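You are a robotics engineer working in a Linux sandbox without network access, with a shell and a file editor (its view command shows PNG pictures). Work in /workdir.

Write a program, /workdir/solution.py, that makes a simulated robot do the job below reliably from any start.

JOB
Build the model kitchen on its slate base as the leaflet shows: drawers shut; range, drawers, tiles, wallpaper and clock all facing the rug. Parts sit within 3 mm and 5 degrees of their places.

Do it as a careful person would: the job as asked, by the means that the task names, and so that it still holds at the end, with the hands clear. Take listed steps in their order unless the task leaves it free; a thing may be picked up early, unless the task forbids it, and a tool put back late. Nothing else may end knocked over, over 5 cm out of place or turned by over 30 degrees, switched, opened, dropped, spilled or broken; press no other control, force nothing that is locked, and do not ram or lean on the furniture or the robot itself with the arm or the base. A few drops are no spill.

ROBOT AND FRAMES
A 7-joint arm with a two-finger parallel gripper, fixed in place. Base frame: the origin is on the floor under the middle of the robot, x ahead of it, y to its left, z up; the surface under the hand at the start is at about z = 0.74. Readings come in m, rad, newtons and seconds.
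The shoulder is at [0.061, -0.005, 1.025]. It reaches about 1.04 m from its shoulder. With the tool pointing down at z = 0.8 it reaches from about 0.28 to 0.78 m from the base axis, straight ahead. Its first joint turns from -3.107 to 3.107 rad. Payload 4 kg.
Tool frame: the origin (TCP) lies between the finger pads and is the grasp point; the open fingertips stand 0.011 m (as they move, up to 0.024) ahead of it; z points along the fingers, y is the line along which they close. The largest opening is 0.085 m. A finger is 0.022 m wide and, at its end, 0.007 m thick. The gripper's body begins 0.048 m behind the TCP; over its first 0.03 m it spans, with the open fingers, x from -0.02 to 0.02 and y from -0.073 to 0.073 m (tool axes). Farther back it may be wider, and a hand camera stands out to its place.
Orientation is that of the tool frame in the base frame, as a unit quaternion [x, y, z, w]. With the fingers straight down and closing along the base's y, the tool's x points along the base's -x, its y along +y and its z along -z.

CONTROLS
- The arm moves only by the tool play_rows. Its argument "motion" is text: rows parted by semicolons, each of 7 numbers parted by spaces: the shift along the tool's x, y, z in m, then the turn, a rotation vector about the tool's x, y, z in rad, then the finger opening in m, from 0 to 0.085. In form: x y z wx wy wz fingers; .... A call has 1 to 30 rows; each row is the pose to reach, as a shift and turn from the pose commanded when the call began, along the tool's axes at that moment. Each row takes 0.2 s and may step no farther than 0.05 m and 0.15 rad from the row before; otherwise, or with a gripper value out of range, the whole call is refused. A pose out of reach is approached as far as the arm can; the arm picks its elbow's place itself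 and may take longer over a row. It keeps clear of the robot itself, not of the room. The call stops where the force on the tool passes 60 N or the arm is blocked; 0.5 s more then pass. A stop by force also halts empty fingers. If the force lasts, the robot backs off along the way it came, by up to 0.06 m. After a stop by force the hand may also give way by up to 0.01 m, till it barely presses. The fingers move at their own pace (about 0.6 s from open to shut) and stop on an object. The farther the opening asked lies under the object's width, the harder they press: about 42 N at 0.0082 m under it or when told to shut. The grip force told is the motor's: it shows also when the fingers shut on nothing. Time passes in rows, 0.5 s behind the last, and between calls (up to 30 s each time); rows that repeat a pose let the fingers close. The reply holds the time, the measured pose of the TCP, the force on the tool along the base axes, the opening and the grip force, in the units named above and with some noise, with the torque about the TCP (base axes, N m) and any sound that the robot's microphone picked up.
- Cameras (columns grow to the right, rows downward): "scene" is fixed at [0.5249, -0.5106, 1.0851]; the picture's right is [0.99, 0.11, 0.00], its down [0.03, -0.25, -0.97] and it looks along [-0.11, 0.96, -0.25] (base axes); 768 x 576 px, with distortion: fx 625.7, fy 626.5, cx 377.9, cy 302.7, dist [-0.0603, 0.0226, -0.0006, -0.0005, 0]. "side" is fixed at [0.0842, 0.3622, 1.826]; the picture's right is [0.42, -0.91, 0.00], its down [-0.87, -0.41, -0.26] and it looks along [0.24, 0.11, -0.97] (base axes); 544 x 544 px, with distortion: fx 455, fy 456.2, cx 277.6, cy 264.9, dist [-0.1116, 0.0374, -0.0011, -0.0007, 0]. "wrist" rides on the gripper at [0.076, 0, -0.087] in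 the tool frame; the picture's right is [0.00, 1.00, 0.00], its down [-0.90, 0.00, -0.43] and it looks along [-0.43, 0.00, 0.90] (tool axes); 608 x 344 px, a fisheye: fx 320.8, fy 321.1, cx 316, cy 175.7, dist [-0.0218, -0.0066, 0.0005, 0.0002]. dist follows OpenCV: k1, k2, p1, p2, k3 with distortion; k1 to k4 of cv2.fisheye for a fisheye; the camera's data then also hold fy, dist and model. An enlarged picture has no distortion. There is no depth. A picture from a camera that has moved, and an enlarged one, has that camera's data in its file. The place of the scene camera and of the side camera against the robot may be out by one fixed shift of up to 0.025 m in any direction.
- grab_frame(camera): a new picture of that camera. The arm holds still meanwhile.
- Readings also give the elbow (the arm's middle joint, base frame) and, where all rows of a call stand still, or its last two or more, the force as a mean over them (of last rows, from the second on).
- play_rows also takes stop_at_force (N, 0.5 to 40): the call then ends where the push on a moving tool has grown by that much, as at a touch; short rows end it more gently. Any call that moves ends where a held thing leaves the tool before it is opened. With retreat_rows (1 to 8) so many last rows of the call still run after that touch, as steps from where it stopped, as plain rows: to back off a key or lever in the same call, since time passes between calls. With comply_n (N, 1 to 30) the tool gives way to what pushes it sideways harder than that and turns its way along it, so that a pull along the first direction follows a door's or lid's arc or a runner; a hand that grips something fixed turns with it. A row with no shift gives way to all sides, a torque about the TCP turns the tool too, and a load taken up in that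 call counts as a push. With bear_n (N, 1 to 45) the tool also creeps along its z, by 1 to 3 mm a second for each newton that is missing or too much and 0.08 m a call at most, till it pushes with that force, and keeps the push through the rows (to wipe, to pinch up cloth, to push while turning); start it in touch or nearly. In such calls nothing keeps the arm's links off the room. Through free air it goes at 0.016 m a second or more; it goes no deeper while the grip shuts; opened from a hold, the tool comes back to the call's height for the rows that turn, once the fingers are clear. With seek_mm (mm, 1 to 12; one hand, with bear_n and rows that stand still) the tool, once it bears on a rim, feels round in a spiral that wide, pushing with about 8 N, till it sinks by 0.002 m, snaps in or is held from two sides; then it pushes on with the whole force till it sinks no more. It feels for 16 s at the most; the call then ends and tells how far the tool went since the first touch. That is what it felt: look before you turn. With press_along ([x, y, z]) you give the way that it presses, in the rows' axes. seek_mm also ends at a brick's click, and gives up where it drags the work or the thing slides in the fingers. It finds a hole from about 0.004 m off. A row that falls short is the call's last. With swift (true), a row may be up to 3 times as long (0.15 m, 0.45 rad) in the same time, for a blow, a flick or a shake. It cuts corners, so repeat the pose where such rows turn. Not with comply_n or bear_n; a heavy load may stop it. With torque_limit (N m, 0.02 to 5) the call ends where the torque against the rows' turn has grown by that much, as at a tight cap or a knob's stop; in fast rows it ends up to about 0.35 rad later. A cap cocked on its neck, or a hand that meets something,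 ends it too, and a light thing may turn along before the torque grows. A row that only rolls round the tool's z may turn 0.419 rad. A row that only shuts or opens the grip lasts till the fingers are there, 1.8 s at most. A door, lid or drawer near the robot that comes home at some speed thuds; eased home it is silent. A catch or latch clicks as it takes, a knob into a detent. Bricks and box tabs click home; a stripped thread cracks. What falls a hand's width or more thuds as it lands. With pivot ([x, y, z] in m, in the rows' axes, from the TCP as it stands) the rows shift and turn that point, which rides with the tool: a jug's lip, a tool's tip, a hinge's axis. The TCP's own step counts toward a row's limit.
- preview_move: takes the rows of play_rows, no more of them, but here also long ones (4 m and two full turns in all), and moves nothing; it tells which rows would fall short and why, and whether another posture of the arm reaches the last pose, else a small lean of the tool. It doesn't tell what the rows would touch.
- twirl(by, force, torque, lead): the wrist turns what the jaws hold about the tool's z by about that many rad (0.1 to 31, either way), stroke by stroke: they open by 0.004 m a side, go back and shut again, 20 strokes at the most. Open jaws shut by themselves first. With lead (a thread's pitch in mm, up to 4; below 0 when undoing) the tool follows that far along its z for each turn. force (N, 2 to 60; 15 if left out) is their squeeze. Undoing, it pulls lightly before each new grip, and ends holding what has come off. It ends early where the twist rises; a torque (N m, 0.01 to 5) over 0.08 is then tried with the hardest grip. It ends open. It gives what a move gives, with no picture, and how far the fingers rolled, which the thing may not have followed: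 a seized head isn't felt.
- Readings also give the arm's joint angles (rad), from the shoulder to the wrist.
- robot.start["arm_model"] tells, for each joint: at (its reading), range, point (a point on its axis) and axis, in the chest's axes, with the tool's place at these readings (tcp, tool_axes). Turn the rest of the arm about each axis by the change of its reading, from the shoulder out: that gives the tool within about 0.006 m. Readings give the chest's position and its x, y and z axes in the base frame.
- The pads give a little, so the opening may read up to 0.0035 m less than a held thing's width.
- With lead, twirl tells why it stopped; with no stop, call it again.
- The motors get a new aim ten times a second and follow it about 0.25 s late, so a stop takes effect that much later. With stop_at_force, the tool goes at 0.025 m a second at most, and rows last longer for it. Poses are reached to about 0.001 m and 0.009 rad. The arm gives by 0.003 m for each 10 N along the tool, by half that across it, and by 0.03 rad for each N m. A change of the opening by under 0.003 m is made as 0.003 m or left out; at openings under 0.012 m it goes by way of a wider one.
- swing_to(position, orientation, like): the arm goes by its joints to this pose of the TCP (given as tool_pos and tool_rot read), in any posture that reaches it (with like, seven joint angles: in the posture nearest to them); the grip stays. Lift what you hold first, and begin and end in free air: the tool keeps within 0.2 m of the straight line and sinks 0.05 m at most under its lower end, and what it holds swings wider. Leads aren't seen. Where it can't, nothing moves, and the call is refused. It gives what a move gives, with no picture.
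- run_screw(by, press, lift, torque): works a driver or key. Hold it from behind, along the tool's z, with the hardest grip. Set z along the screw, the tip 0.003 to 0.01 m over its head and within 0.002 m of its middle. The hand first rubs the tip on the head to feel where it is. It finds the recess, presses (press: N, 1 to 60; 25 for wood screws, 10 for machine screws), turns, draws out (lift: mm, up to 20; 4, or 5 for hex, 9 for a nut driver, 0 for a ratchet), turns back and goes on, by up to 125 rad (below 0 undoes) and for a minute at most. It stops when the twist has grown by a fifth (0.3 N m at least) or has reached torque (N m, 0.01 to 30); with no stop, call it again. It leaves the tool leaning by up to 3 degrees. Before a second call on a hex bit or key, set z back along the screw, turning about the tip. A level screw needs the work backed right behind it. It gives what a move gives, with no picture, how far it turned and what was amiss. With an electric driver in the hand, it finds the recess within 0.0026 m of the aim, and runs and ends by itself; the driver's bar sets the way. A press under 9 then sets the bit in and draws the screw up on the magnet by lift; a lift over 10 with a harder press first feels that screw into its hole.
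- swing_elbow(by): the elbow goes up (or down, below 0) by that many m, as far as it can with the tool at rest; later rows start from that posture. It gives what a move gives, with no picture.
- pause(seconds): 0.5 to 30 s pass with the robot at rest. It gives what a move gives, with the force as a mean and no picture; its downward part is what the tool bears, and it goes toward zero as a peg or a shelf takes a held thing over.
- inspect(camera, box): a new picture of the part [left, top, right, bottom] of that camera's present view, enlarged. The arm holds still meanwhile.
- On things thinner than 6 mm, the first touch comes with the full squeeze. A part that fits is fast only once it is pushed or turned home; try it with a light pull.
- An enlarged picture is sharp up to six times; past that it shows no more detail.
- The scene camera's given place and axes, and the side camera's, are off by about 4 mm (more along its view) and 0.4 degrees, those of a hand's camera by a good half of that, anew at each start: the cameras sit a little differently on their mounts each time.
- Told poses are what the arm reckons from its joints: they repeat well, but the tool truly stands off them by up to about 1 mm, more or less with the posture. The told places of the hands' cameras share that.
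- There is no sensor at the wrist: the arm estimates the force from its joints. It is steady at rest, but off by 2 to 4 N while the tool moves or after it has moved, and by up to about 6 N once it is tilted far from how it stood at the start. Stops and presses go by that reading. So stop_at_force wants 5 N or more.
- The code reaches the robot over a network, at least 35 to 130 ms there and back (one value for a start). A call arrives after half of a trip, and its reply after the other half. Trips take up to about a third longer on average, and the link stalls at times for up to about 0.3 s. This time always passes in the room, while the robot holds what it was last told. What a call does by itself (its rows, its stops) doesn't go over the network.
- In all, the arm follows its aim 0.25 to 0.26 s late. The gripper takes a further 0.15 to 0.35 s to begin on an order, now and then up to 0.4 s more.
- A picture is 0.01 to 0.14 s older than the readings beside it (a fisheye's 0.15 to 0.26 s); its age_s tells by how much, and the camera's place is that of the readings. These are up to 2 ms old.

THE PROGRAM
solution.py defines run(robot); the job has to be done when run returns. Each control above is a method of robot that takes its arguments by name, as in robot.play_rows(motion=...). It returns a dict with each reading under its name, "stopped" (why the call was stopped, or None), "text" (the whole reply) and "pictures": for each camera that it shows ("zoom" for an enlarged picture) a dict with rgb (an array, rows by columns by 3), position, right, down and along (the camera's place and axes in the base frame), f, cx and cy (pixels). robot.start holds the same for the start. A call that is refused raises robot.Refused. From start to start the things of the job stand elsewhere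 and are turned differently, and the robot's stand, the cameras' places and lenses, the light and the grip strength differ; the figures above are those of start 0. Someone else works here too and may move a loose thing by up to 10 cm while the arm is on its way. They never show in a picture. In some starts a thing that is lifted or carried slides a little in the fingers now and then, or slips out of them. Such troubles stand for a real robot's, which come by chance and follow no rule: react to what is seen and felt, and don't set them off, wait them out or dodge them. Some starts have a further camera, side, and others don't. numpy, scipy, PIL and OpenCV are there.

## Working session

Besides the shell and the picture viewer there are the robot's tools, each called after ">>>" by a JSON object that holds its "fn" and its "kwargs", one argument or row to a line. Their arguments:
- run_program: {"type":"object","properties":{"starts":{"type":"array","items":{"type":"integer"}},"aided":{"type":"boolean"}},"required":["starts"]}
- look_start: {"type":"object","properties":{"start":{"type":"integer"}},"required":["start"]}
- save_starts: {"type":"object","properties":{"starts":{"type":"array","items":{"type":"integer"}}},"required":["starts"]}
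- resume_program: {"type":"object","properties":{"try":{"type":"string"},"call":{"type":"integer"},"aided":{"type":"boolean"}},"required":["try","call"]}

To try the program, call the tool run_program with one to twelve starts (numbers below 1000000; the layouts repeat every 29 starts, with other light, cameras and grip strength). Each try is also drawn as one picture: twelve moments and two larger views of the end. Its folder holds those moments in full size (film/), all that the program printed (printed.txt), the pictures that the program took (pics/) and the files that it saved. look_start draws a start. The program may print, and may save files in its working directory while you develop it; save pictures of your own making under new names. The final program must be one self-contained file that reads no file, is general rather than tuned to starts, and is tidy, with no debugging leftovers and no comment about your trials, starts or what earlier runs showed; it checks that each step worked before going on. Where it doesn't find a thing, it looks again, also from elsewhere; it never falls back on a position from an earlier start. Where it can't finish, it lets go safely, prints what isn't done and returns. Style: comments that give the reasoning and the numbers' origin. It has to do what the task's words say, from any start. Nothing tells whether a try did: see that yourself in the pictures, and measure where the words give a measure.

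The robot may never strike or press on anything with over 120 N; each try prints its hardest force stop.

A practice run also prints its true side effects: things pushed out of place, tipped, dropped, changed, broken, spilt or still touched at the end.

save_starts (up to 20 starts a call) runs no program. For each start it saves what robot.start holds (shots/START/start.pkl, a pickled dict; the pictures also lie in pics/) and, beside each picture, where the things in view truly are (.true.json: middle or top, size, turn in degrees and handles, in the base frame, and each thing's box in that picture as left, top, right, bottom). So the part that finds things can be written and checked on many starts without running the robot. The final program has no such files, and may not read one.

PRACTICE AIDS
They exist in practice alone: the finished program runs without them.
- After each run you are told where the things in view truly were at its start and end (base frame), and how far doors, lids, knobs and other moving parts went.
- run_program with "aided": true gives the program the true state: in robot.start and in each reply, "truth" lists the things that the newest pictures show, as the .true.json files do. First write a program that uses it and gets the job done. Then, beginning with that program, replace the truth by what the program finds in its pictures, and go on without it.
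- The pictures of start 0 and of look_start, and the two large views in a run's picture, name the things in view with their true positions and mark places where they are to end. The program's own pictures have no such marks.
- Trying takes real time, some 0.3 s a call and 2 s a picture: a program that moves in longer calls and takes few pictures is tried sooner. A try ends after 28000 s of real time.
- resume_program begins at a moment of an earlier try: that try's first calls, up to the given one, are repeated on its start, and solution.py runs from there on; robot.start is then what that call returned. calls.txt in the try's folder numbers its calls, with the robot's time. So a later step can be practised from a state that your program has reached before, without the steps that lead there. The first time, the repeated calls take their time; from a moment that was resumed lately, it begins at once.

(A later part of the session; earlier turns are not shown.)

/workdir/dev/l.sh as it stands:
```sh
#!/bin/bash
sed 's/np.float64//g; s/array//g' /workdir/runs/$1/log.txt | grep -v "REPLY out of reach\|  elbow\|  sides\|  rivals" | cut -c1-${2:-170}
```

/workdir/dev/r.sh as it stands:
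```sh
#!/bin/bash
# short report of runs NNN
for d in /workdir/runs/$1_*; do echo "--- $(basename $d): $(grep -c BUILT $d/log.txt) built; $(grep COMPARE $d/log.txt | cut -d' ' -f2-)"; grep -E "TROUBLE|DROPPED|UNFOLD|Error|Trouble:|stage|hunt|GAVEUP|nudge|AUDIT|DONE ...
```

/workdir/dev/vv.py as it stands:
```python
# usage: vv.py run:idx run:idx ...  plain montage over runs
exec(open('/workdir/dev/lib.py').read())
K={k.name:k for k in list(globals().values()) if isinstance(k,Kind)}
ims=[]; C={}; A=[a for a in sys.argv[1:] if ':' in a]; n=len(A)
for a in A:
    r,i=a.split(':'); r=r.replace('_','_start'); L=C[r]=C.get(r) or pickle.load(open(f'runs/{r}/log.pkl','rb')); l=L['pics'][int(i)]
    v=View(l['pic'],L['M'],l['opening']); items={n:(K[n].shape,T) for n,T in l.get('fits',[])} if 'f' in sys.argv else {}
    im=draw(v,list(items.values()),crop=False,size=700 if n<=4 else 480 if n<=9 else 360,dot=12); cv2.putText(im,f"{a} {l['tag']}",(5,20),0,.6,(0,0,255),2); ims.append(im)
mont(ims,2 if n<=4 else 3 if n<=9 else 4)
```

```bash
cd /workdir; dev/r.sh 043 | awk '!s[substr($0,index($0," "))]++ || /---/' | head -90
```

```text
--- 043_start0: 13 built; COMPARE []
[582] stage drawer 0.39 [ 0. 0. -1.] 0 [ 0. -0. 1.] [0. 0. 1.]
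[689] UNFOLD [0.658, 0.456, -0.061, 2.206, 0.312, -0.047, -0.23]
[710] stage drawer 0.37 [ 0. 0. -1.] 0 [ 0. -0. 1.] [0. 0. 1.]
[830] stage drawer 0.37 [ 0. 0. -1.] 0 [-0. -0. 1.] [0. 0. 1.]
[1286] TROUBLE the range is not in its place
[1831] AUDIT loose carcass
[1885] TROUBLE the carcass has been moved
[1982] hunt#302 carcass 0.44 -> 0.20 [127.54 11.27 83.03] up [0.2 0.98 0.02]
[2013] hunt#305 carcass 0.40 -> 0.25 [-87.89 -32.47 96.29] up [ 0.3 0.15 -0.94]
[2054] hunt#308 carcass 0.40 -> 0.31 [ 13.76 114.28 26.1 ] up [-1. 0. 0.]
[2236] hunt#333 carcass 0.51 -> 0.00 [-37.13 18.26 112.57] up [ 0. -0.18 -0.98]
[2268] hunt#336 carcass 0.39 -> 0.12 [ 3.17 23.11 100.53] up [-1. -0. 0.]
[2299] hunt#339 carcass 0.39 -> 0.13 [138.93 56.49 111.13] up [-0.23 0.16 -0.96]
[2299] TROUBLE the carcass is nowhere to be seen
[2418] hunt#351 carcass 0.46 -> 0.14 [ 99.77 16.27 113.2 ] up [ 0.96 0.26 -0.15]
[2460] hunt#354 carcass 0.44 -> 0.30 [-44.84 132.27 33.39] up [ 0.21 0.12 -0.97]
[2504] hunt#357 carcass 0.43 -> 0.28 [102.56 -22.7 35.8 ] up [0.99 0.09 0.06]
[2697] hunt#382 carcass 0.51 -> 0.32 [-17.56 109.95 32.02] up [ 0. -0.18 -0.98]
[2738] hunt#385 carcass 0.50 -> 0.33 [-29.91 121.65 31.1 ] up [-0.01 -0.06 -1. ]
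[2772] hunt#388 carcass 0.46 -> 0.21 [ 70.76 49.66 105.21] up [ 1. 0.04 -0.01]
[2891] hunt#400 carcass 0.50 -> 0.13 [93.78 16.83 97.7 ] up [-0.11 -0.22 -0.97]
[2925] hunt#403 carcass 0.45 -> 0.35 [ 14.38 -36.99 36.5 ] up [-0. 0. 1.]
[2962] hunt#406 carcass 0.42 -> 0.18 [ 4.23 15.22 107.9 ] up [ 0.07 -0.17 -0.98]
[3154] hunt#431 carcass 0.47 -> 0.00 [ -0.74 30.75 100.3 ] up [ 1. -0. -0.]
[3189] hunt#434 carcass 0.45 -> 0.20 [143.85 32.2 104.31] up [-0.14 0.23 -0.96]
[3224] hunt#437 carcass 0.44 -> 0.13 [-22.46 57.71 106.87] up [ 0.22 0.16 -0.96]
[3348] hunt#449 carcass 0.48 -> 0.10 [ 91.93 18.05 111.98] up [-0.07 -0.14 -0.99]
[3384] hunt#452 carcass 0.47 -> 0.11 [97.08 12.37 97.88] up [-0. -0.04 -1. ]
[3430] hunt#455 carcass 0.37 -> 0.39 [ 21.87 -34.51 37.95] up [-0.99 -0.09 0.06]
[3635] hunt#480 carcass 0.48 -> 0.36 [ -6.51 111.99 32.08] up [-0.23 0.25 -0.94]
[3677] hunt#483 carcass 0.47 -> 0.12 [-481.44 82.95 30.04] up [ 0.88 0.18 -0.44]
[3719] hunt#486 carcass 0.43 -> 0.25 [-31.58 126. 35.17] up [ 0.09 0. -1. ]
[3840] hunt#498 carcass 0.41 -> 0.37 [-64.37 123.42 20.21] up [ 1. -0.04 0.01]
[3876] hunt#501 carcass 0.41 -> 0.08 [125.74 -7.78 101.4 ] up [ 0.03 1. -0.03]
[3910] hunt#504 carcass 0.35 -> 0.18 [-76.32 57.22 116.1 ] up [-0.22 0.15 -0.96]
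[4100] hunt#529 carcass 0.50 -> 0.17 [-507.79 70.7 38.83] up [-0.94 -0.32 -0.09]
[4144] hunt#532 carcass 0.42 -> 0.26 [47.88 92.14 29.72] up [ 0. -0.04 -1. ]
[4182] hunt#535 carcass 0.40 -> 0.11 [-105.65 51.77 101.46] up [-0.07 1. 0.01]
[4306] hunt#547 carcass 0.47 -> 0.14 [88.56 5.95 97.89] up [ 0.13 0.03 -0.99]
[4339] hunt#550 carcass 0.43 -> 0.09 [-59.15 73.26 104.57] up [ 0.36 -0.31 -0.88]
[4372] hunt#553 carcass 0.42 -> 0.29 [-60.84 126.59 31.3 ] up [ 1. 0.08 -0.02]
[4575] hunt#580 carcass 0.52 -> 0.25 [467.14 238.34 13.85] up [ 0. -0.18 -0.98]
[4614] hunt#583 carcass 0.48 -> 0.11 [93.02 24.57 95.52] up [-0.14 0.45 0.88]
[4655] hunt#586 carcass 0.47 -> 0.29 [ 9.39 112.79 35.85] up [ 0. -0.18 -0.98]
[4801] hunt#598 carcass 0.44 -> 0.24 [-15. 117.64 42.68] up [-0.93 0.29 -0.25]
[4839] hunt#601 carcass 0.42 -> 0.18 [107.61 -33.62 87.31] up [-0.32 0.23 0.92]
[4873] hunt#604 carcass 0.41 -> 0.05 [-130. 30.8 99.72] up [ 0.03 1. -0.06]
[5062] hunt#629 carcass 0.48 -> 0.14 [ 85.85 26.2 106.06] up [-1. 0.03 -0.05]
[5096] hunt#632 carcass 0.47 -> 0.15 [ 88.18 26.25 105.71] up [-1. -0. -0.]
[5135] hunt#635 carcass 0.46 -> 0.40 [ 15.83 118.55 36.8 ] up [-0.21 0.24 -0.95]
[5266] hunt#647 carcass 0.44 -> 0.25 [ 17.79 115.2 34.38] up [-0.25 0.16 -0.96]
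[5303] hunt#650 carcass 0.43 -> 0.36 [-43.45 119.97 23.76] up [-1. -0.05 -0.04]
[5336] hunt#653 carcass 0.43 -> 0.25 [130.44 4.05 90.02] up [-0.18 0.17 -0.97]
[5530] hunt#678 carcass 0.53 -> 0.31 [-56.38 123.2 35.86] up [ 0. -0.29 -0.96]
[5566] hunt#681 carcass 0.45 -> 0.20 [-142.29 4.99 108.59] up [-0.28 0.23 -0.93]
[5600] hunt#684 carcass 0.44 -> 0.15 [-104.93 64.28 119.66] up [-0.37 0.04 -0.93]
[5729] hunt#696 carcass 0.49 -> 0.29 [-24.47 109.5 36.57] up [-0.02 -0.12 -0.99]
[5768] hunt#699 carcass 0.48 -> 0.37 [-24.53 121.74 32.2 ] up [ 0.18 0.09 -0.98]
[5806] hunt#702 carcass 0.44 -> 0.17 [-35.35 9.63 118.51] up [-0.9 -0.43 0.09]
[5986] hunt#727 carcass 0.49 -> 0.14 [ 4.47 23.74 98.97] up [-1. 0. 0.]
[6020] hunt#730 carcass 0.47 -> 0.18 [-22.83 70.62 99.35] up [-0.01 -0.25 -0.97]
[6059] hunt#733 carcass 0.44 -> 0.34 [-54.54 123.78 37.72] up [-0.01 -0.02 -1. ]
<run_path>.Trouble: the carcass is nowhere to be seen
<run_path>.Trouble: the arm stopped (short of its aim)
--- 043_start10: 21 built; COMPARE []
[358] stage carcass 0.33 [ 0. -0.26 -0.97] 0 [-0. -0. 1.] [0. 0. 1.]
[524] TROUBLE the drawer sits too badly in the fingers
[1016] TROUBLE SLIP
[1017] DROPPED drawer at [215.76 69.56 36.53]
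[1066] hunt#156 drawer 0.82 -> 0.70 [226.32 44.79 -13.4 ] up [ 0. -0. 1.]
[1165] UNFOLD [1.049, 0.391, 0.646, 2.471, -0.122, -0.115, -0.382]
[1247] UNFOLD [1.157, 0.337, 0.778, 2.445, 0.274, -0.024, -0.747]
[1410] UNFOLD [-1.19, 1.162, -1.689, 2.499, 1.766, 1.213, -1.456]
[1485] UNFOLD [-1.257, 0.953, -1.614, 2.473, 1.712, 0.965, -1.426]
[1619] UNFOLD [-0.867, 0.237, -0.639, 2.45, 0.106, -0.005, 0.178]
[2281] TROUBLE the vase has been moved
[2618] AUDIT loose scone board
[2665] nudge scone board [-33.26 -10.9 0. ] [ 0.05 0.01 -1. ]
[2708] TROUBLE the scone board has been nudged
[2782] hunt#452 scone board 0.85 -> 0.68 [-41.86 12.22 80.4 ] up [-0. 0. 1.]
[2782] adopted
[2971] AUDIT loose drawer
[3032] TROUBLE no way to take the carcass
[3128] TROUBLE no way to take the drawer
 self.nudge(thing)
 File "/workdir/src/i_hand.py", line 299, in nudge
<run_path>.Trouble: no way to take the drawer
--- 043_start11: 14 built; COMPARE []
[659] UNFOLD [0.353, 0.489, -0.267, 2.169, -0.504, -0.017, 0.737]
```

```bash
cd /workdir; dev/l.sh 043_start0 | sed -n '/=== 13/,/TROUBLE the carcass has/p' | cut -c1-150| head -50; echo; dev/r.sh 043 | sed -n '/start11/,$p' | grep -v hunt | head -30
```

```text
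[1232] === 13 hotplate lid
[1251]   fit#237 hotplate lid 0.68 340 [-0.7   0.41 -0.  ] 0.0 
[1251]   fit#237 nut 0.88 29 [0.41 0.01 0.  ] -0.0 
[1251] plan hotplate lid 0.53 [ 0.   0.  25.4] [ 0.  0. -1.] 0.051000000000000004 0.043
[1260]   fit#238 hotplate lid 0.88 169 [0.26 0.09 0.  ] 0.0 
[1260]   fit#238 hotplate lid 0.88 169 [0.26 0.09 0.  ] 0.0 
[1262]   fit#239 hotplate lid 0.88 170 [-0.04 -0.06  0.  ] -0.0 
[1262]   fit#239 hotplate lid 0.88 339 [-0.02 -0.03  0.  ] -0.0 
[1264]   fit#240 hotplate lid 0.89 168 [-0.12  0.19  0.  ] -0.0 
[1264]   fit#240 hotplate lid 0.87 506 [-0.04  0.06 -0.  ] -0.0 
[1266]   gripped 30.8 31.0 33.9 [-0.11 -1.92 -0.82]
[1267]   fit#241 hotplate lid 0.86 156 [-0.79  0.22 -0.  ] 0.0 
[1268]   low way (57, (0.0))
[1285]   held#242 0.92
[1286]   fit#243 range 0.45 212 [-0.24 -0.24  0.  ] 1.0 
[1286] TROUBLE the range is not in its place
[1287]   low way (45, (0.099))
[1302]   held#244 0.93
[1304]   held#245 0.92
[1306]   lowered [0.47 0.46 0.68] [-1.49 -0.77  0.1 ]
[1311]   fit#247 hotplate lid 0.83 338 [-0.92 -0.02 -0.  ] -0.0 
[1424]   fit#253 base 0.86 6572 [-0.22  0.16 -0.  ] 0.0 
[1424]   fit#253 carcass 0.73 175 [-1.49 -0.89  0.  ] 1.7 
[1424]   survey#248 0 carca 0.73 175 [-0.11 -1.35  0.  ] [0.   0.   1.51] free 0.77 [-0.01  0.38  7.93] [ 0.35 -0.19 -0.03]
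[1424]   fit#253 carcass 0.75 179 [-0.76 -0.89  0.  ] -1.8 
[1424]   survey#248 1 carca 0.75 179 [ 0.19 -1.2  -0.  ] [-0.    0.   -1.61] free 0.71 [ 0.35 -0.85  1.45] [ 2.03  0.27 -1.39]
[1424]   fit#253 drawer 0.82 451 [-0.3   0.28  0.  ] 0.1 
[1424]   survey#248 2 drawe 0.82 451 [-0.02  0.41  0.  ] [-0.    0.    0.09] free 0.97 [-0.07 -0.01 -0.3 ] [-1.57  0.36  0.19]
[1424]   fit#253 drawer 0.86 457 [-0.36  0.12  0.  ] 0.2 
[1424]   survey#248 3 drawe 0.86 457 [0.07 0.48 0.  ] [-0.    0.    0.11] free 0.95 [ 0.18 -0.2  -0.89] [-4.22 -0.05 -0.05]
[1424]   fit#253 drawer 0.82 413 [-0.44 -0.05  0.  ] -0.3 
[1424]   survey#248 4 drawe 0.82 413 [-0.22  0.45  0.  ] [-0.    0.    0.23] free 0.98 [-0.23  0.11 -0.46] [-1.81  0.24  0.18]
[1424]   fit#253 drawer 0.81 389 [0.15 0.36 0.  ] -0.5 
[1424]   survey#248 5 drawe 0.81 389 [ 0.11  0.44 -0.  ] [-0.    0.   -0.11] free 0.96 [ 0.13  0.16 -0.74] [-1.76 -0.11 -0.09]
[1424]   fit#253 drawer 0.89 377 [ 0.06  0.16 -0.  ] -0.4 
[1424]   survey#248 6 drawe 0.89 377 [-0.3   0.37 -0.  ] [-0.    0.   -0.08] free 0.95 [-0.18  0.37 -0.18] [-0.3  -0.35 -0.17]
[1424]   fit#253 drawer 0.82 371 [0.03 0.21 0.  ] -0.4 
[1424]   survey#248 7 drawe 0.82 371 [ 0.25 -0.1  -0.  ] [-0.    0.   -0.09] free 0.94 [ 0.27 -0.35 -0.43] [-1.34 -0.13 -0.12]
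[1424]   fit#253 worktop 0.86 775 [-0.02  0.46  0.  ] 0.0 
[1424]   survey#248 8 workt 0.86 775 [-0.26  0.72  0.  ] [ 0.  -0.  -0.2] free 0.89 [-0.16  0.43  0.39] [ 0.07 -0.26 -0.27]
[1424]   fit#253 worktop 0.94 821 [0.72 0.52 0.  ] 0.1 
[1424]   survey#248 9 workt 0.94 821 [ 0.53  0.39 -0.  ] [0.   0.   0.34] free 0.94 [0.51 0.37 0.02] [-0.01  0.16  0.41]
[1424]   fit#253 range 0.70 1645 [-0.74 -0.15  0.  ] 0.1 
[1424]   survey#248 10 range 0.70 1645 [-0.26 -0.09  0.  ] [ 0.   -0.    0.13] free 0.79 [-0.27  1.16  0.37] [ 1.54  0.22 -0.08]
[1424]   fit#253 scone board 0.82 347 [-0.35  0.88  0.  ] 0.0 
[1424]   survey#248 11 scone 0.82 347 [-0.33  1.1   0.  ] [ 0.   -0.    0.08] free 0.87 [-0.33  1.04  0.18] [0.32 0.08 0.08]
[1424]   fit#253 hotplate lid 0.81 645 [-0.2  -0.33 -0.  ] 0.0 
[1424]   survey#248 12 hotpl 0.81 645 [ 0.18 -0.01  0.  ] [ 0.   -0.    0.08] free 0.90 [ 0.21  0.58 -0.54] [0.61 0.23 0.08]
[1424] === 13 hotplate lid
[1457]   fit#255 hotplate lid 0.69 343 [-0.27  0.54 -0.  ] -0.0 

--- 043_start11: 14 built; COMPARE []
[659] UNFOLD [0.353, 0.489, -0.267, 2.169, -0.504, -0.017, 0.737]
[714] TROUBLE the drawer caught on the carcass
[861] TROUBLE the drawer caught on the carcass
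[1042] TROUBLE SLIP
[1043] DROPPED worktop at [ 97.05 11.16 101.4 ]
[1478] TROUBLE the tile panel finds no footing
[1480] DROPPED tile panel at [-294.86 146.17 58.25]
[1725] TROUBLE the tile panel has been moved
[1742] group rack [((0.34), ([81.56, 23.55, 0. ])), ((0.27), ([34.82, 24.09, 0. ])), ((0.2), ([115.18, 165.4 , 0. ])), ((0.2), ([1
[1749] TROUBLE the tile panel has been moved
[1765] group rack [((0.33), ([ 1.49, -2.31, -0. ])), ((0.32), ([-44.67, 1.95, 0. ])), ((0.2), ([120.17, 98.66, 0. ])), ((0.19), ([
[1765] TROUBLE the rack is nowhere to be seen
[1785] group rack [((0.34), ([ 7.9, -12. , -0. ])), ((0.32), ([-46.34, 0.76, -0. ])), ((0.21), ([ 48.75, 170.35, 0. ])), ((0.19), 
[1792] TROUBLE the tile panel has been moved
[1807] group rack [((0.33), ([-23.95, 33.83, -0. ])), ((0.31), ([-54.18, 13.01, 0. ])), ((0.19), ([82.7 , 97.71, 0. ])), ((0.19), 
[1807] TROUBLE the rack is nowhere to be seen
[1822] group rack [((0.32), ([-24.06, 33.81, -0. ])), ((0.31), ([-54.17, 12.84, -0. ])), ((0.19), ([174.45, -1.15, 0. ])), ((0.18)
[1822] TROUBLE the rack is nowhere to be seen
[1838] group rack [((0.32), ([-24.25, 34.2 , -0. ])), ((0.32), ([-54.21, 12.83, -0. ])), ((0.2), ([98.87, 81.76, 0. ])), ((0.19), 
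[1838] TROUBLE the rack is nowhere to be seen
[1854] group rack [((0.32), ([-23.01, 32.68, -0. ])), ((0.31), ([-52.69, 13.91, 0. ])), ((0.19), ([173.12, 1.12, 0. ])), ((0.19), 
[1854] TROUBLE the rack is nowhere to be seen
[1871] group rack [((0.31), ([-23.35, 32.56, -0. ])), ((0.31), ([-54.45, 12.64, 0. ])), ((0.19), ([177.72, -2.11, 0. ])), ((0.19),
[1871] TROUBLE the rack is nowhere to be seen
[1887] group rack [((0.33), ([-22.93, 33.02, 0. ])), ((0.31), ([-54.25, 12.72, -0. ])), ((0.19), ([ 79.95, 100.37, 0. ])), ((0.19)
[1895] TROUBLE the tile panel has been moved
--- 043_start8: 13 built; COMPARE []
[430] TROUBLE the drawer sits too badly in the fingers
[744] TROUBLE the drawer sits too badly in the fingers
```

```bash
cd /workdir; dev/l.sh 043_start0 | sed -n '/^.1457/,/TROUBLE the carcass has/p' | grep -v "fit#.*\(drawer\|worktop\|scone\)\|survey.* \(drawe\|workt\|scone\)"| cut -c1-150| head -40; dev/r.sh 043 | sed -n '/start8/,$p' | grep -v hunt | head -12;  dev/l.sh 043_start8 | grep -B3 "TROUBLE the range\|AUDIT" | head -24; python3 dev/vv.py f 043_0:243 043_0:248 043_0:250 043_0:252
```

```text
[1457]   fit#255 hotplate lid 0.69 343 [-0.27  0.54 -0.  ] -0.0 
[1457]   fit#255 clock 0.83 228 [-0.09  0.08  0.  ] 0.2 
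[1457] plan hotplate lid 0.53 [ 0.   0.  25.4] [ 0.  0. -1.] 0.051000000000000004 0.043
[1465]   fit#256 hotplate lid 0.86 169 [ 0.11 -0.24  0.  ] 0.0 
[1465]   fit#256 hotplate lid 0.86 169 [ 0.11 -0.24  0.  ] 0.0 
[1468]   fit#257 hotplate lid 0.87 170 [ 0.43  0.02 -0.  ] -0.0 
[1468]   fit#257 hotplate lid 0.83 339 [ 0.23  0.01 -0.  ] -0.0 
[1470]   fit#258 hotplate lid 0.86 168 [ 0.15 -0.22  0.  ] -0.0 
[1470]   fit#258 hotplate lid 0.83 506 [ 0.07 -0.07 -0.  ] -0.0 
[1472]   gripped 30.8 31.0 41.4 [-1.36  0.76  1.79]
[1473]   fit#259 hotplate lid 0.80 156 [-0.03  0.37  0.  ] -0.0 
[1474]   low way (45, (0.0))
[1490]   held#260 0.90
[1491]   fit#261 range 0.41 221 [ 1.29 -0.3   0.  ] 1.0 
[1491] TROUBLE the range is not in its place
[1492]   low way (42, (0.099))
[1505]   held#262 0.94
[1507]   held#263 0.93
[1510]   lowered [-0.28  0.08  0.33] [ 0.27 -0.74  0.15]
[1515]   fit#265 hotplate lid 0.84 338 [-0.14  0.19  0.  ] -0.0 
[1629]   fit#271 base 0.86 6331 [ 0.12 -0.05 -0.  ] -0.0 
[1629]   fit#271 carcass 0.83 68 [2.86 1.29 0.  ] 1.9 
[1629]   survey#266 0 carca 0.83 68 [1.   1.58 0.  ] [0.   0.   3.39] free 0.79 [0.94 1.8  0.15] [-0.63  0.25  3.21]
[1629]   fit#271 carcass 0.76 193 [-0.22 -0.15  0.  ] 0.0 
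[1629]   survey#266 1 carca 0.76 193 [ 0.15 -1.46 -0.  ] [-0.    0.   -1.57] free 0.71 [ 0.21 -1.57 -2.61] [-0.17 -0.13 -1.58]
[1629]   fit#271 range 0.70 1652 [0.05 0.06 0.  ] -0.1 
[1629]   survey#266 10 range 0.70 1652 [-0.26 -0.01  0.  ] [ 0.   -0.    0.03] free 0.81 [-0.41  1.18  0.33] [1.62 0.23 0.05]
[1629]   fit#271 hotplate lid 0.84 645 [-0.05 -0.03 -0.  ] 0.0 
[1629]   survey#266 12 hotpl 0.84 645 [ 0.17 -0.07  0.  ] [ 0.   -0.    0.08] free 0.90 [ 0.09  0.39 -0.39] [0.48 0.35 0.08]
[1629] === 13 hotplate lid
[1661]   fit#273 hotplate lid 0.67 341 [-0.09  0.69  0.  ] 0.0 
[1661]   fit#273 clock 0.82 229 [ 0.01 -0.09  0.  ] -0.0 
[1661] plan hotplate lid 0.53 [ 0.   0.  25.4] [ 0.  0. -1.] 0.051000000000000004 0.043
[1669]   fit#274 hotplate lid 0.85 169 [-0.01 -0.6   0.  ] 0.0 
[1669]   fit#274 hotplate lid 0.85 169 [-0.01 -0.6   0.  ] 0.0 
[1672]   fit#275 hotplate lid 0.87 169 [ 0.43 -0.11  0.  ] 0.0 
[1672]   fit#275 hotplate lid 0.81 338 [ 0.22 -0.05 -0.  ] 0.0 
[1674]   fit#276 hotplate lid 0.86 168 [0.07 0.21 0.  ] 0.0 
[1674]   fit#276 hotplate lid 0.82 506 [ 0.04  0.07 -0.  ] 0.0 
[1676]   gripped 30.8 31.0 41.1 [-0.59  0.35  0.88]
--- 043_start8: 13 built; COMPARE []
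[430] TROUBLE the drawer sits too badly in the fingers
[744] TROUBLE the drawer sits too badly in the fingers
[828] TROUBLE the drawer sits too badly in the fingers
[911] TROUBLE the drawer sits too badly in the fingers
[997] TROUBLE the drawer sits too badly in the fingers
[1082] TROUBLE the drawer sits too badly in the fingers
[1165] TROUBLE the drawer sits too badly in the fingers
[1250] TROUBLE the drawer sits too badly in the fingers
[1352] UNFOLD [0.846, 0.382, -0.024, 2.351, -0.372, -0.12, 0.314]
[1434] UNFOLD [0.963, 0.33, 0.124, 2.337, 0.284, -0.049, -0.347]
[1454] stage drawer 0.36 [ 0. 0. -1.] 0 [-0. -0. 1.] [0. 0. 1.]
[1729]   fit#323 range 0.62 340 [-0.1  -0.46 -0.  ] -0.1 
[1730]   low way (28, (0.049))
[1740]   held#324 0.21
[1740] TROUBLE the range does not show in the fingers
--
[1744]   low way (35, (0.088))
[1757]   REPLY stopped in row 9 the force on the tool changed by as much as was asked; the commanded pose now lies on the row's line, as far along as the tool got
[1757]   short stopped in row 9: the force on the tool changed by as much as was asked; the commanded pose now lies on the row's line, as far along as the tool got [0.02 
[1760] TROUBLE the range has been let down as it hung
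--
[2063]   low way (53, (0.0))
[2080]   held#386 0.93
[2081]   fit#387 range 0.40 216 [ 0.59 -0.89  0.  ] 1.0 
[2081] TROUBLE the range is not in its place
--
[2259]   low way (36, (0.0))
[2272]   held#404 0.94
[2273]   fit#405 range 0.43 217 [ 0.71 -0.78  0.  ] 0.6 
[2273] TROUBLE the range is not in its place
--
[2402]   survey#410 0 carca 0.88 67 [0.27 0.39 0.  ] [0.   0.   3.25] free 0.95 [ 0.2   0.87 -0.25] [0.95 0.03 3.24]
[2402]   fit#415 carcass 0.80 76 [-0.94  0.45  0.  ] -2.6 
[2402]   survey#410 1 carca 0.80 76 [-1.22  0.49  0.  ] [ 0.    0.   -5.18] free 0.57 [-1.11  0.56  1.44] [ 0.09 -0.22 -5.27]
[2402] AUDIT loose carcass
```

View /workdir/view/a.png

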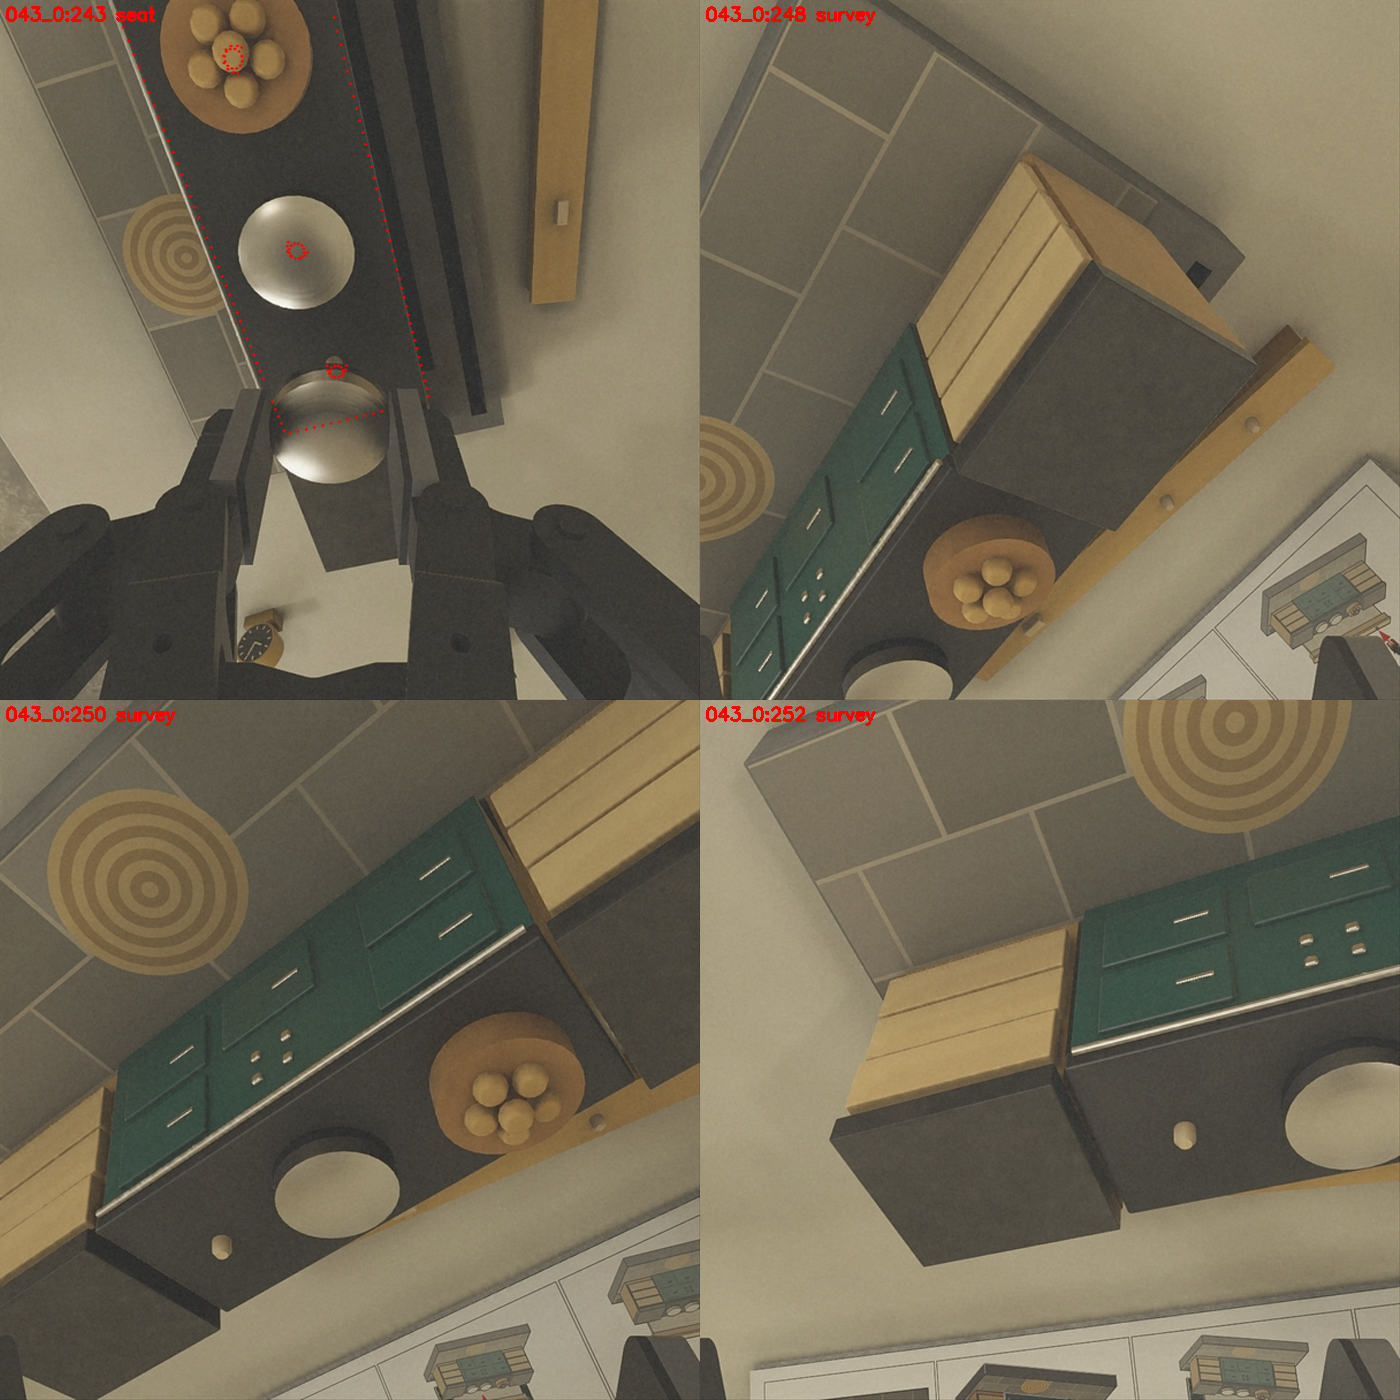

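```bash
cd /workdir; dev/l.sh 043_start10 | grep -E "survey#|AUDIT|BUILT 1[4-9]" | awk '/#4[2-3]|AUDIT|BUILT/ || /drawe/' | cut -c1-150 | head -42;  echo; dev/l.sh 043_start8 | grep -B9 "^.744. TROUBLE\|^.828. TROUBLE" | cut -c1-140; echo;  dev/l.sh 043_start11 | sed -n '/=== 14/,/DROPPED/p' | cut -c1-150; sed -n 175,215p src/c_view.py
```

```text
[2115] BUILT 14 tile panel [-0.47  1.24  0.02] 0.1
[2191] BUILT 15 mantel [ 0.03 -0.02  0.03] 0.2
[2261] BUILT 16 plant [-0.2  -0.26  0.03] 0.2
[2373] BUILT 17 vase [-0.35 -0.48  0.04] 0.1
[2437] BUILT 18 clock [0.1  0.42 0.04] 0.1
[2618]   survey#436 0 carca 0.82 157 [-0.38 -0.64  0.  ] [-0.    0.   -0.19] free 0.75 [-0.47 -1.23  0.94] [-0.14 -0.01 -0.21]
[2618]   survey#436 1 carca 0.67 209 [-0.39  0.21  0.  ] [ 0.    0.   -1.56] free 0.68 [-1.02  1.01  1.31] [-0.04 -0.05 -3.54]
[2618]   survey#436 2 drawe 0.70 559 [-0.53  0.46  0.  ] [-0.    0.   -0.23] free 0.86 [-0.69  0.24 -0.79] [-2.44  0.25 -0.22]
[2618]   survey#436 3 drawe 0.73 595 [-0.14  0.59  0.  ] [-0.   -0.   -0.28] free 0.78 [-0.12  0.06 -0.26] [-2.4   0.23 -0.25]
[2618]   survey#436 4 drawe 0.65 494 [0.4  0.61 0.  ] [-0.   -0.   -0.31] free 0.79 [ 0.41 -0.2  -0.34] [-2.65  0.19 -0.5 ]
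[2618]   survey#436 5 drawe 0.63 613 [ 0.34 -0.03  0.  ] [ 0.   0.  -0.2] free 0.79 [ 0.4  -0.32 -0.6 ] [-0.99 -0.72 -0.11]
[2618]   survey#436 6 drawe 0.67 656 [0.2  0.13 0.  ] [ 0.   0.  -0.1] free 0.77 [ 0.12 -0.35 -0.37] [-2.68  0.19  0.01]
[2618]   survey#436 7 drawe 0.69 546 [-0.07  0.11  0.  ] [-0.    0.   -0.13] free 0.77 [-0.11 -0.19 -0.21] [-1.5   0.13 -0.16]
[2618]   survey#436 8 workt 0.74 1360 [-0.59  0.31  0.  ] [-0.   -0.    0.13] free 0.75 [-0.5   0.23  0.18] [ 0.03 -0.27  0.08]
[2618]   survey#436 9 workt 0.76 1385 [-0.37  0.25  0.  ] [ 0.    0.   -0.06] free 0.77 [-0.46  0.07  0.12] [-0.39  0.41 -0.02]
[2618]   survey#436 10 range 0.46 2508 [-0.78 -2.07  0.  ] [-0.   -0.    2.14] free 0.52 [-0.23 -3.13  7.4 ] [ 1.35 -1.35 -0.26]
[2618]   survey#436 11 scone 0.71 620 [-0.32  0.19  0.  ] [-0.   -0.    0.45] free 0.76 [-0.26  0.09  0.18] [-0.05 -0.16  0.45]
[2618] AUDIT loose scone board
[2618]   survey#436 12 hotpl 0.70 1076 [-0.06 -0.36 -0.  ] [-0.   -0.    0.45] free 0.75 [-0.1   0.1  -0.36] [0.85 0.37 0.45]
[2618]   survey#436 13 hotpl 0.70 915 [-0.98 -0.81  0.  ] [-0.   -0.    0.45] free 0.74 [-0.93 -0.45 -0.25] [ 1.1  -0.18  0.45]
[2618]   survey#436 14 tile  0.71 227 [0.6  1.05 0.02] [ 0.75  0.01 -0.41] free 0.76 [-0.01  0.39  7.01] [ 0.42  0.4  -0.5 ]
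[2618]   survey#436 15 mante 0.70 3731 [-0.57  0.56  0.06] [0.48 0.01 0.06] free 0.74 [-0.55  0.08  0.22] [-1.02  0.08  0.09]
[2618]   survey#436 16 plant 0.70 214 [-1.13  0.8   0.06] [0.48 0.01 0.15] free 0.80 [-1.02  0.52  0.71] [-0.7  -0.38  0.15]
[2618]   survey#436 17 vase 0.58 462 [-1.22 -0.06  0.05] [0.48 0.01 0.15] free 0.62 [-1.04 -0.23  0.6 ] [-0.01 -0.6   0.15]
[2618]   survey#436 18 clock 0.71 549 [-0.63  1.09  0.05] [0.48 0.   1.2 ] free 0.75 [-0.49  0.76  0.3 ] [-0.12 -0.34  0.97]
[2971] AUDIT loose carcass
[2971]   survey#455 2 drawe 0.83 419 [-0.46  0.47 -0.8 ] [-2.44  0.24 -0.28] free 0.82 [-0.32  0.38 -0.35] [-2.03  0.07 -0.43]
[2971]   survey#455 3 drawe 0.70 478 [0.14 0.86 0.  ] [-0.   -0.   -0.46] free 0.78 [ 0.21  0.44 -0.78] [-1.8  -0.21 -0.61]
[2971]   survey#455 4 drawe 0.79 490 [ 0.58  0.06 -0.4 ] [-2.65  0.19 -0.77] free 0.79 [ 0.62  0.24 -0.84] [-2.69  0.21 -0.61]
[2971]   survey#455 5 drawe 0.64 673 [ 0.76 -0.23 -0.61] [-0.99 -0.73 -0.47] free 0.75 [ 0.94 -0.72 -1.4 ] [-4.54 -1.36 -0.39]
[2971]   survey#455 6 drawe 0.66 669 [0.54 0.01 0.  ] [ 0.    0.   -0.48] free 0.80 [ 0.66 -0.31 -1.85] [-4.32 -0.43 -0.12]
[2971] AUDIT loose drawer
[2971]   survey#455 7 drawe 0.59 650 [0.3  0.34 0.  ] [-0.    0.   -0.17] free 0.75 [ 0.33 -0.07 -1.34] [-2.09 -0.22 -0.11]
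[2971] AUDIT loose scone board

[732]   fit#107 carcass 0.89 177 [0.33 0.34 0.  ] 0.2 
[734]   held#108 0.75
[736]   fit#109 carcass 0.87 340 [-0.1  -0.08  0.  ] -0.0 
[738]   held#110 0.87
[739]   fit#111 carcass 0.87 505 [ 0.03 -0.01  0.  ] -0.0 
[742]   fit#112 carcass 0.88 177 [-0.06 -0.2   0.  ] -0.1 
[742]   inside 0.003 [-0.56  0.26 -0.29] [-0.86  0.02 -0.57]
[744]   fit#113 carcass 0.88 239 [ 0.08 -0.01  0.  ] -0.2 
[744]   inside 0.009 [ 0.02 -0.33 -0.21] [-1.    0.03 -0.62]
[744] TROUBLE the drawer sits too badly in the fingers
--
[816]   fit#125 carcass 0.90 184 [-0.3   0.09  0.  ] -0.0 
[818]   held#126 0.86
[820]   fit#127 carcass 0.86 357 [ 0.15 -0.08  0.  ] 0.0 
[822]   held#128 0.91
[823]   fit#129 carcass 0.84 529 [-0.05 -0.05  0.  ] -0.0 
[826]   fit#130 carcass 0.91 185 [-0.04  0.05  0.  ] -0.1 
[826]   inside 0.003 [ 0.18  0.09 -0.66] [-0.75  0.56  0.3 ]
[828]   fit#131 carcass 0.92 243 [0.18 0.14 0.  ] -0.0 
[828]   inside 0.009 [-0.    0.25  0.04] [-1.42  0.93 -0.11]
[828] TROUBLE the drawer sits too badly in the fingers

[1426] === 14 tile panel
[1444]   fit#268 rack 0.60 1134 [0.75 0.04 0.  ] -0.0 
[1444]   fit#268 tile panel 0.76 1163 [ 0.   -0.11 -0.  ] 0.0 lean -0.12
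[1444] plan tile panel 1 0.028
[1444]   nip 1 14.0 20.0
[1460]   fit#269 rack 0.77 659 [-0.86  0.13 -0.  ] 0.1 
[1460]   fit#269 tile panel 0.91 264 [-0.08  0.53  0.  ] -0.0 lean 0.10
[1461]   fit#270 rack 0.77 1293 [ 0.04  0.04 -0.  ] 0.0 
[1461]   fit#270 tile panel 0.91 539 [-0.1  -0.16  0.  ] -0.0 lean 0.02
[1465]   gripped 7.2 7.554985791736882 6.4 [-0.86  0.21  1.09]
[1467]   panel#271 0.75 130 [ 0.   -0.42 -0.  ] [0.81 0.01 0.18] 6.7
[1467]   notch [-0.45  0.94 -0.07] [0.44 0.21 0.19] [-0.96  1.32  0.  ]
[1471]   panel#272 0.92 117 [ 0.    0.06 -0.  ] [-2.2  -0.9  -0.29] 6.0
[1471]   notch [ 3.41 -3.52 -1.68] [-2.2  -1.18 -0.63] [ 0.99 -0.77  1.25]
[1473]   touched [-1.37 -0.44 -3.15] [-0.81 -2.59  2.54]
[1475]   touched [ 0.28  0.14 -3.87] [-2.12 -1.11  3.18]
[1477]   touched [-0.88 -0.14 -3.56] [-1.99 -0.39  3.39]
[1478]   touched [ 0.85 -0.8  -3.74] [-2.07 -0.16  3.17]
[1478] TROUBLE the tile panel finds no footing
[1480] DROPPED tile panel at [-294.86  146.17   58.25]
[1716] === 14 tile panel
[1725]   fit#314 rack 0.55 1490 [-2.46  0.39  0.  ] -0.5 
[1725]   fit#314 tile panel 0.32 1295 [-0.27 -4.07  0.04] -38.8 lean -0.45
[1725] TROUBLE the tile panel has been moved
[1742] group rack [((0.34), ([81.56, 23.55,  0.  ])), ((0.27), ([34.82, 24.09,  0.  ])), ((0.2), ([115.18, 165.4 ,   0.  ])), ((0.2), ([164.5 , 116.06
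[1742] === 14 tile panel
[1749]   fit#320 rack 0.29 1688 [0.75 0.04 0.  ] 0.0 
[1749]   fit#320 tile panel 0.30 1296 [-0.52 -3.48  0.04] -38.2 lean -0.88
[1749] TROUBLE the tile panel has been moved
[1765] group rack [((0.33), ([ 1.49, -2.31, -0.  ])), ((0.32), ([-44.67,   1.95,   0.  ])), ((0.2), ([120.17,  98.66,   0.  ])), ((0.19), ([190.2 ,  3
[1765] TROUBLE the rack is nowhere to be seen
[1785] group rack [((0.34), ([  7.9, -12. ,  -0. ])), ((0.32), ([-46.34,   0.76,  -0.  ])), ((0.21), ([ 48.75, 170.35,   0.  ])), ((0.19), ([189.1 ,  
[1785] === 14 tile panel
[1792]   fit#330 rack 0.34 1760 [ 0.43 -0.83  0.  ] 1.1 
[1792]   fit#330 tile panel 0.29 1295 [-0.6  -3.66  0.04] -38.0 lean -1.04
[1792] TROUBLE the tile panel has been moved
[1807] group rack [((0.33), ([-23.95,  33.83,  -0.  ])), ((0.31), ([-54.18,  13.01,   0.  ])), ((0.19), ([82.7 , 97.71,  0.  ])), ((0.19), ([181.06,  
[1807] TROUBLE the rack is nowhere to be seen
[1822] group rack [((0.32), ([-24.06,  33.81,  -0.  ])), ((0.31), ([-54.17,  12.84,  -0.  ])), ((0.19), ([174.45,  -1.15,   0.  ])), ((0.18), ([117.28
[1822] TROUBLE the rack is nowhere to be seen
[1838] group rack [((0.32), ([-24.25,  34.2 ,  -0.  ])), ((0.32), ([-54.21,  12.83,  -0.  ])), ((0.2), ([98.87, 81.76,  0.  ])), ((0.19), ([146.17,  7
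[1838] TROUBLE the rack is nowhere to be seen
[1854] group rack [((0.32), ([-23.01,  32.68,  -0.  ])), ((0.31), ([-52.69,  13.91,   0.  ])), ((0.19), ([173.12,   1.12,   0.  ])), ((0.19), ([ 30.93
[1854] TROUBLE the rack is nowhere to be seen
[1871] group rack [((0.31), ([-23.35,  32.56,  -0.  ])), ((0.31), ([-54.45,  12.64,   0.  ])), ((0.19), ([177.72,  -2.11,   0.  ])), ((0.19), ([163.77
[1871] TROUBLE the rack is nowhere to be seen
[1887] group rack [((0.33), ([-22.93,  33.02,   0.  ])), ((0.31), ([-54.25,  12.72,  -0.  ])), ((0.19), ([ 79.95, 100.37,   0.  ])), ((0.19), ([113.76
[1887] === 14 tile panel
[1895]   fit#356 rack 0.29 1604 [ 0.11  0.39 -0.  ] 0.4 
[1895]   fit#356 tile panel 0.29 1281 [-0.74 -2.99  0.08] -35.3 lean -3.08
[1895] TROUBLE the tile panel has been moved
[1895] Traceback (most recent call last):
  File "solution.py", line 6, in run
    b.build_all(); log('DONE')
    ~~~~~~~~~~~^^
  File "/workdir/src/l_job.py", line 257, in build_all
    self.build(number)
    ~~~~~~~~~~^^^^^^^^
  File "/workdir/src/l_job.py", line 119, in build
    thing = self.held or self.fetch_panel(place)
                         ~~~~~~~~~~~~~~~~^^^^^^^
  File "/workdir/src/k_panel.py", line 182, in fetch_panel
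    self.study_rack(panel)
    ~~~~~~~~~~~~~~~^^^^^^^
  File "/workdir/src/k_panel.py", line 50, in study_rack
    self.fit_racked(panel, views, (8, 6, 5, 4, 3) + CLOSE_FIT)
    ~~~~~~~~~~~~~~~^^^^^^^^^^^^^^^^^^^^^^^^^^^^^^^^^^^^^^^^^^^
  File "/workdir/src/k_panel.py", line 43, in fit_racked
    raise Lost(panel, "has been moved")
<run_path>.Lost: the tile panel has been moved

[1897] CPU 191
        return self.length * (self.share - 0.4)


def refine(shape, T, views, reaches, slack, others=()):
    """Fits the pose to the pictures' edges, searching within each of `reaches` (mm) in turn.

    `slack` gives how far the pose may be expected to lie from T: three shifts and three turns in
    T's own axes, 0 for those that are known.
    """
    start, slack = T, np.maximum(slack, 1e-7)
    for reach in np.multiply(reaches, MM):
        found = [view.match(shape, T, reach, others) for view in views]
        if sum(len(f[0]) for f in found) < 6:
            return Fit(T, 0.0, 0.0)
        X, normal, offset, weight, length = (np.concatenate([f[k] for f in found]) for k in range(1, 6))
        J = np.c_[normal @ T[:3, :3], np.cross(X - T[:3, 3], normal) @ T[:3, :3]]
        gone = np.r_[apply(inv(start), T[:3, 3]), turn_of(inv(start) @ T)]
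        x = np.zeros(6)
        for limit in np.linspace(1.3, 0.6, 5) * reach:
            # Every 10 mm of edge counts as one measurement that is good to a quarter of the reach.
            w = weight * tukey(offset - J @ x, limit) * length / (10 * MM) / (reach / 4) ** 2
            x = np.linalg.solve(J.T @ (J * w[:, None]) + np.diag(slack ** -2), J.T @ (w * offset) - gone / slack ** 2)
        T = T @ pose(x[:3], turn(x[3:]))
        share = np.sum(length * np.sqrt(weight) * tukey(offset - J @ x, reach)) / length.sum()
    return Fit(T, share, length.sum())


class Chart:
    """A stretch of a level surface as the views show it, laid out in square cells like a map.

    An edge is sharp only in the layer at its own height; in the others the views disagree on it.
    """

    def __init__(self, views, corner, size, others=(), cell=1.5 * MM):
        self.views, self.corner, self.cell, self.layers = views, corner, cell, {}
        self.size = np.array(size)
        j, i = np.meshgrid(*(np.arange(fft.next_fast_len(int(s / cell))) for s in size))
        self.X = apply(corner, np.stack([j, i, 0 * i], -1) * cell)
        self.masks = [view.uncovered(others) for view in views]
        self.tones, count = np.zeros(self.X.shape, np.float32), np.zeros((*i.shape, 1))
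        for tones, mask in self.flattened(2 * LAYER):
```

```bash
cd /workdir; ls runs/043_start11/film; python3 dev/vv.py f 043_11:270 043_11:271 043_11:272 043_11:273; for r in 042_start12 043_start10 039_start3; do dev/l.sh $r | grep -E "nip|notch|touched|gripped [67]" | head -7| cut -c1-120; done
```

```text
00_0s.png
01_51s.png
02_102s.png
03_175s.png
04_288s.png
05_441s.png
06_671s.png
07_828s.png
08_1022s.png
09_1260s.png
10_1551s.png
11_1897s.png
[1326]   nip 1 9.0 20.0
[1336]   gripped 6.9 6.945905176512967 34.1 [-0.35 -2.31  0.18]
[1339]   notch [ 0.25  3.24 -1.74] [ 1.48 -0.05  0.21] [-0.21 -1.29 -2.08]
[1343]   notch [0.84 3.37 0.48] [ 1.52 -0.24  0.07] [-0.61  1.4  -0.62]
[1345]   touched [ 0.73 -0.08 -0.9 ] [ 0.63 -1.4   3.86]
[1349]   gripped 6.0 6.0 35.5 [ 0.24 -0.31  0.79]
[1366]   touched [ 0.45  1.13 -0.28] [ 1.6  -1.19  5.48]
[2036]   nip 1 10.0 20.0
[2061]   gripped 6.3 7.0623580652110265 37.2 [-2.93  0.48 -1.55]
[2063]   notch [ 1.13  1.93 -0.66] [ 1.2  -0.11  0.19] [-1.64  0.7  -2.99]
[2067]   notch [2.26 1.87 0.02] [ 0.87 -0.74  0.06] [-1.65 -0.43 -2.35]
[2069]   touched [ 0.3   1.67 -0.36] [-3.04 -0.36  2.84]
[2092]   touched [ 1.09 -0.4   2.37] [-2.03 -1.47  7.73]
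[1327]   nip 1 9.0 20.0
[1355]   gripped 6.3 6.945905176512967 35.8 [1.49 2.8  1.3 ]
[1358]   notch [-0.07  2.39 -0.93] [ 1.64 -0.28  0.2 ] [ 2.88  2.45 -2.7 ]
[1361]   notch [0.1  1.3  0.92] [ 1.03 -0.48 -0.05] [ 2.64  3.53 -0.92]
[1363]   touched [ 0.74 -0.2  -0.17] [-0.32  0.68  3.93]
[1367]   gripped 6.0 6.0 35.4 [2.08 2.72 1.05]
[1387]   touched [0.   0.5  0.77] [1.91 1.94 6.46]
```

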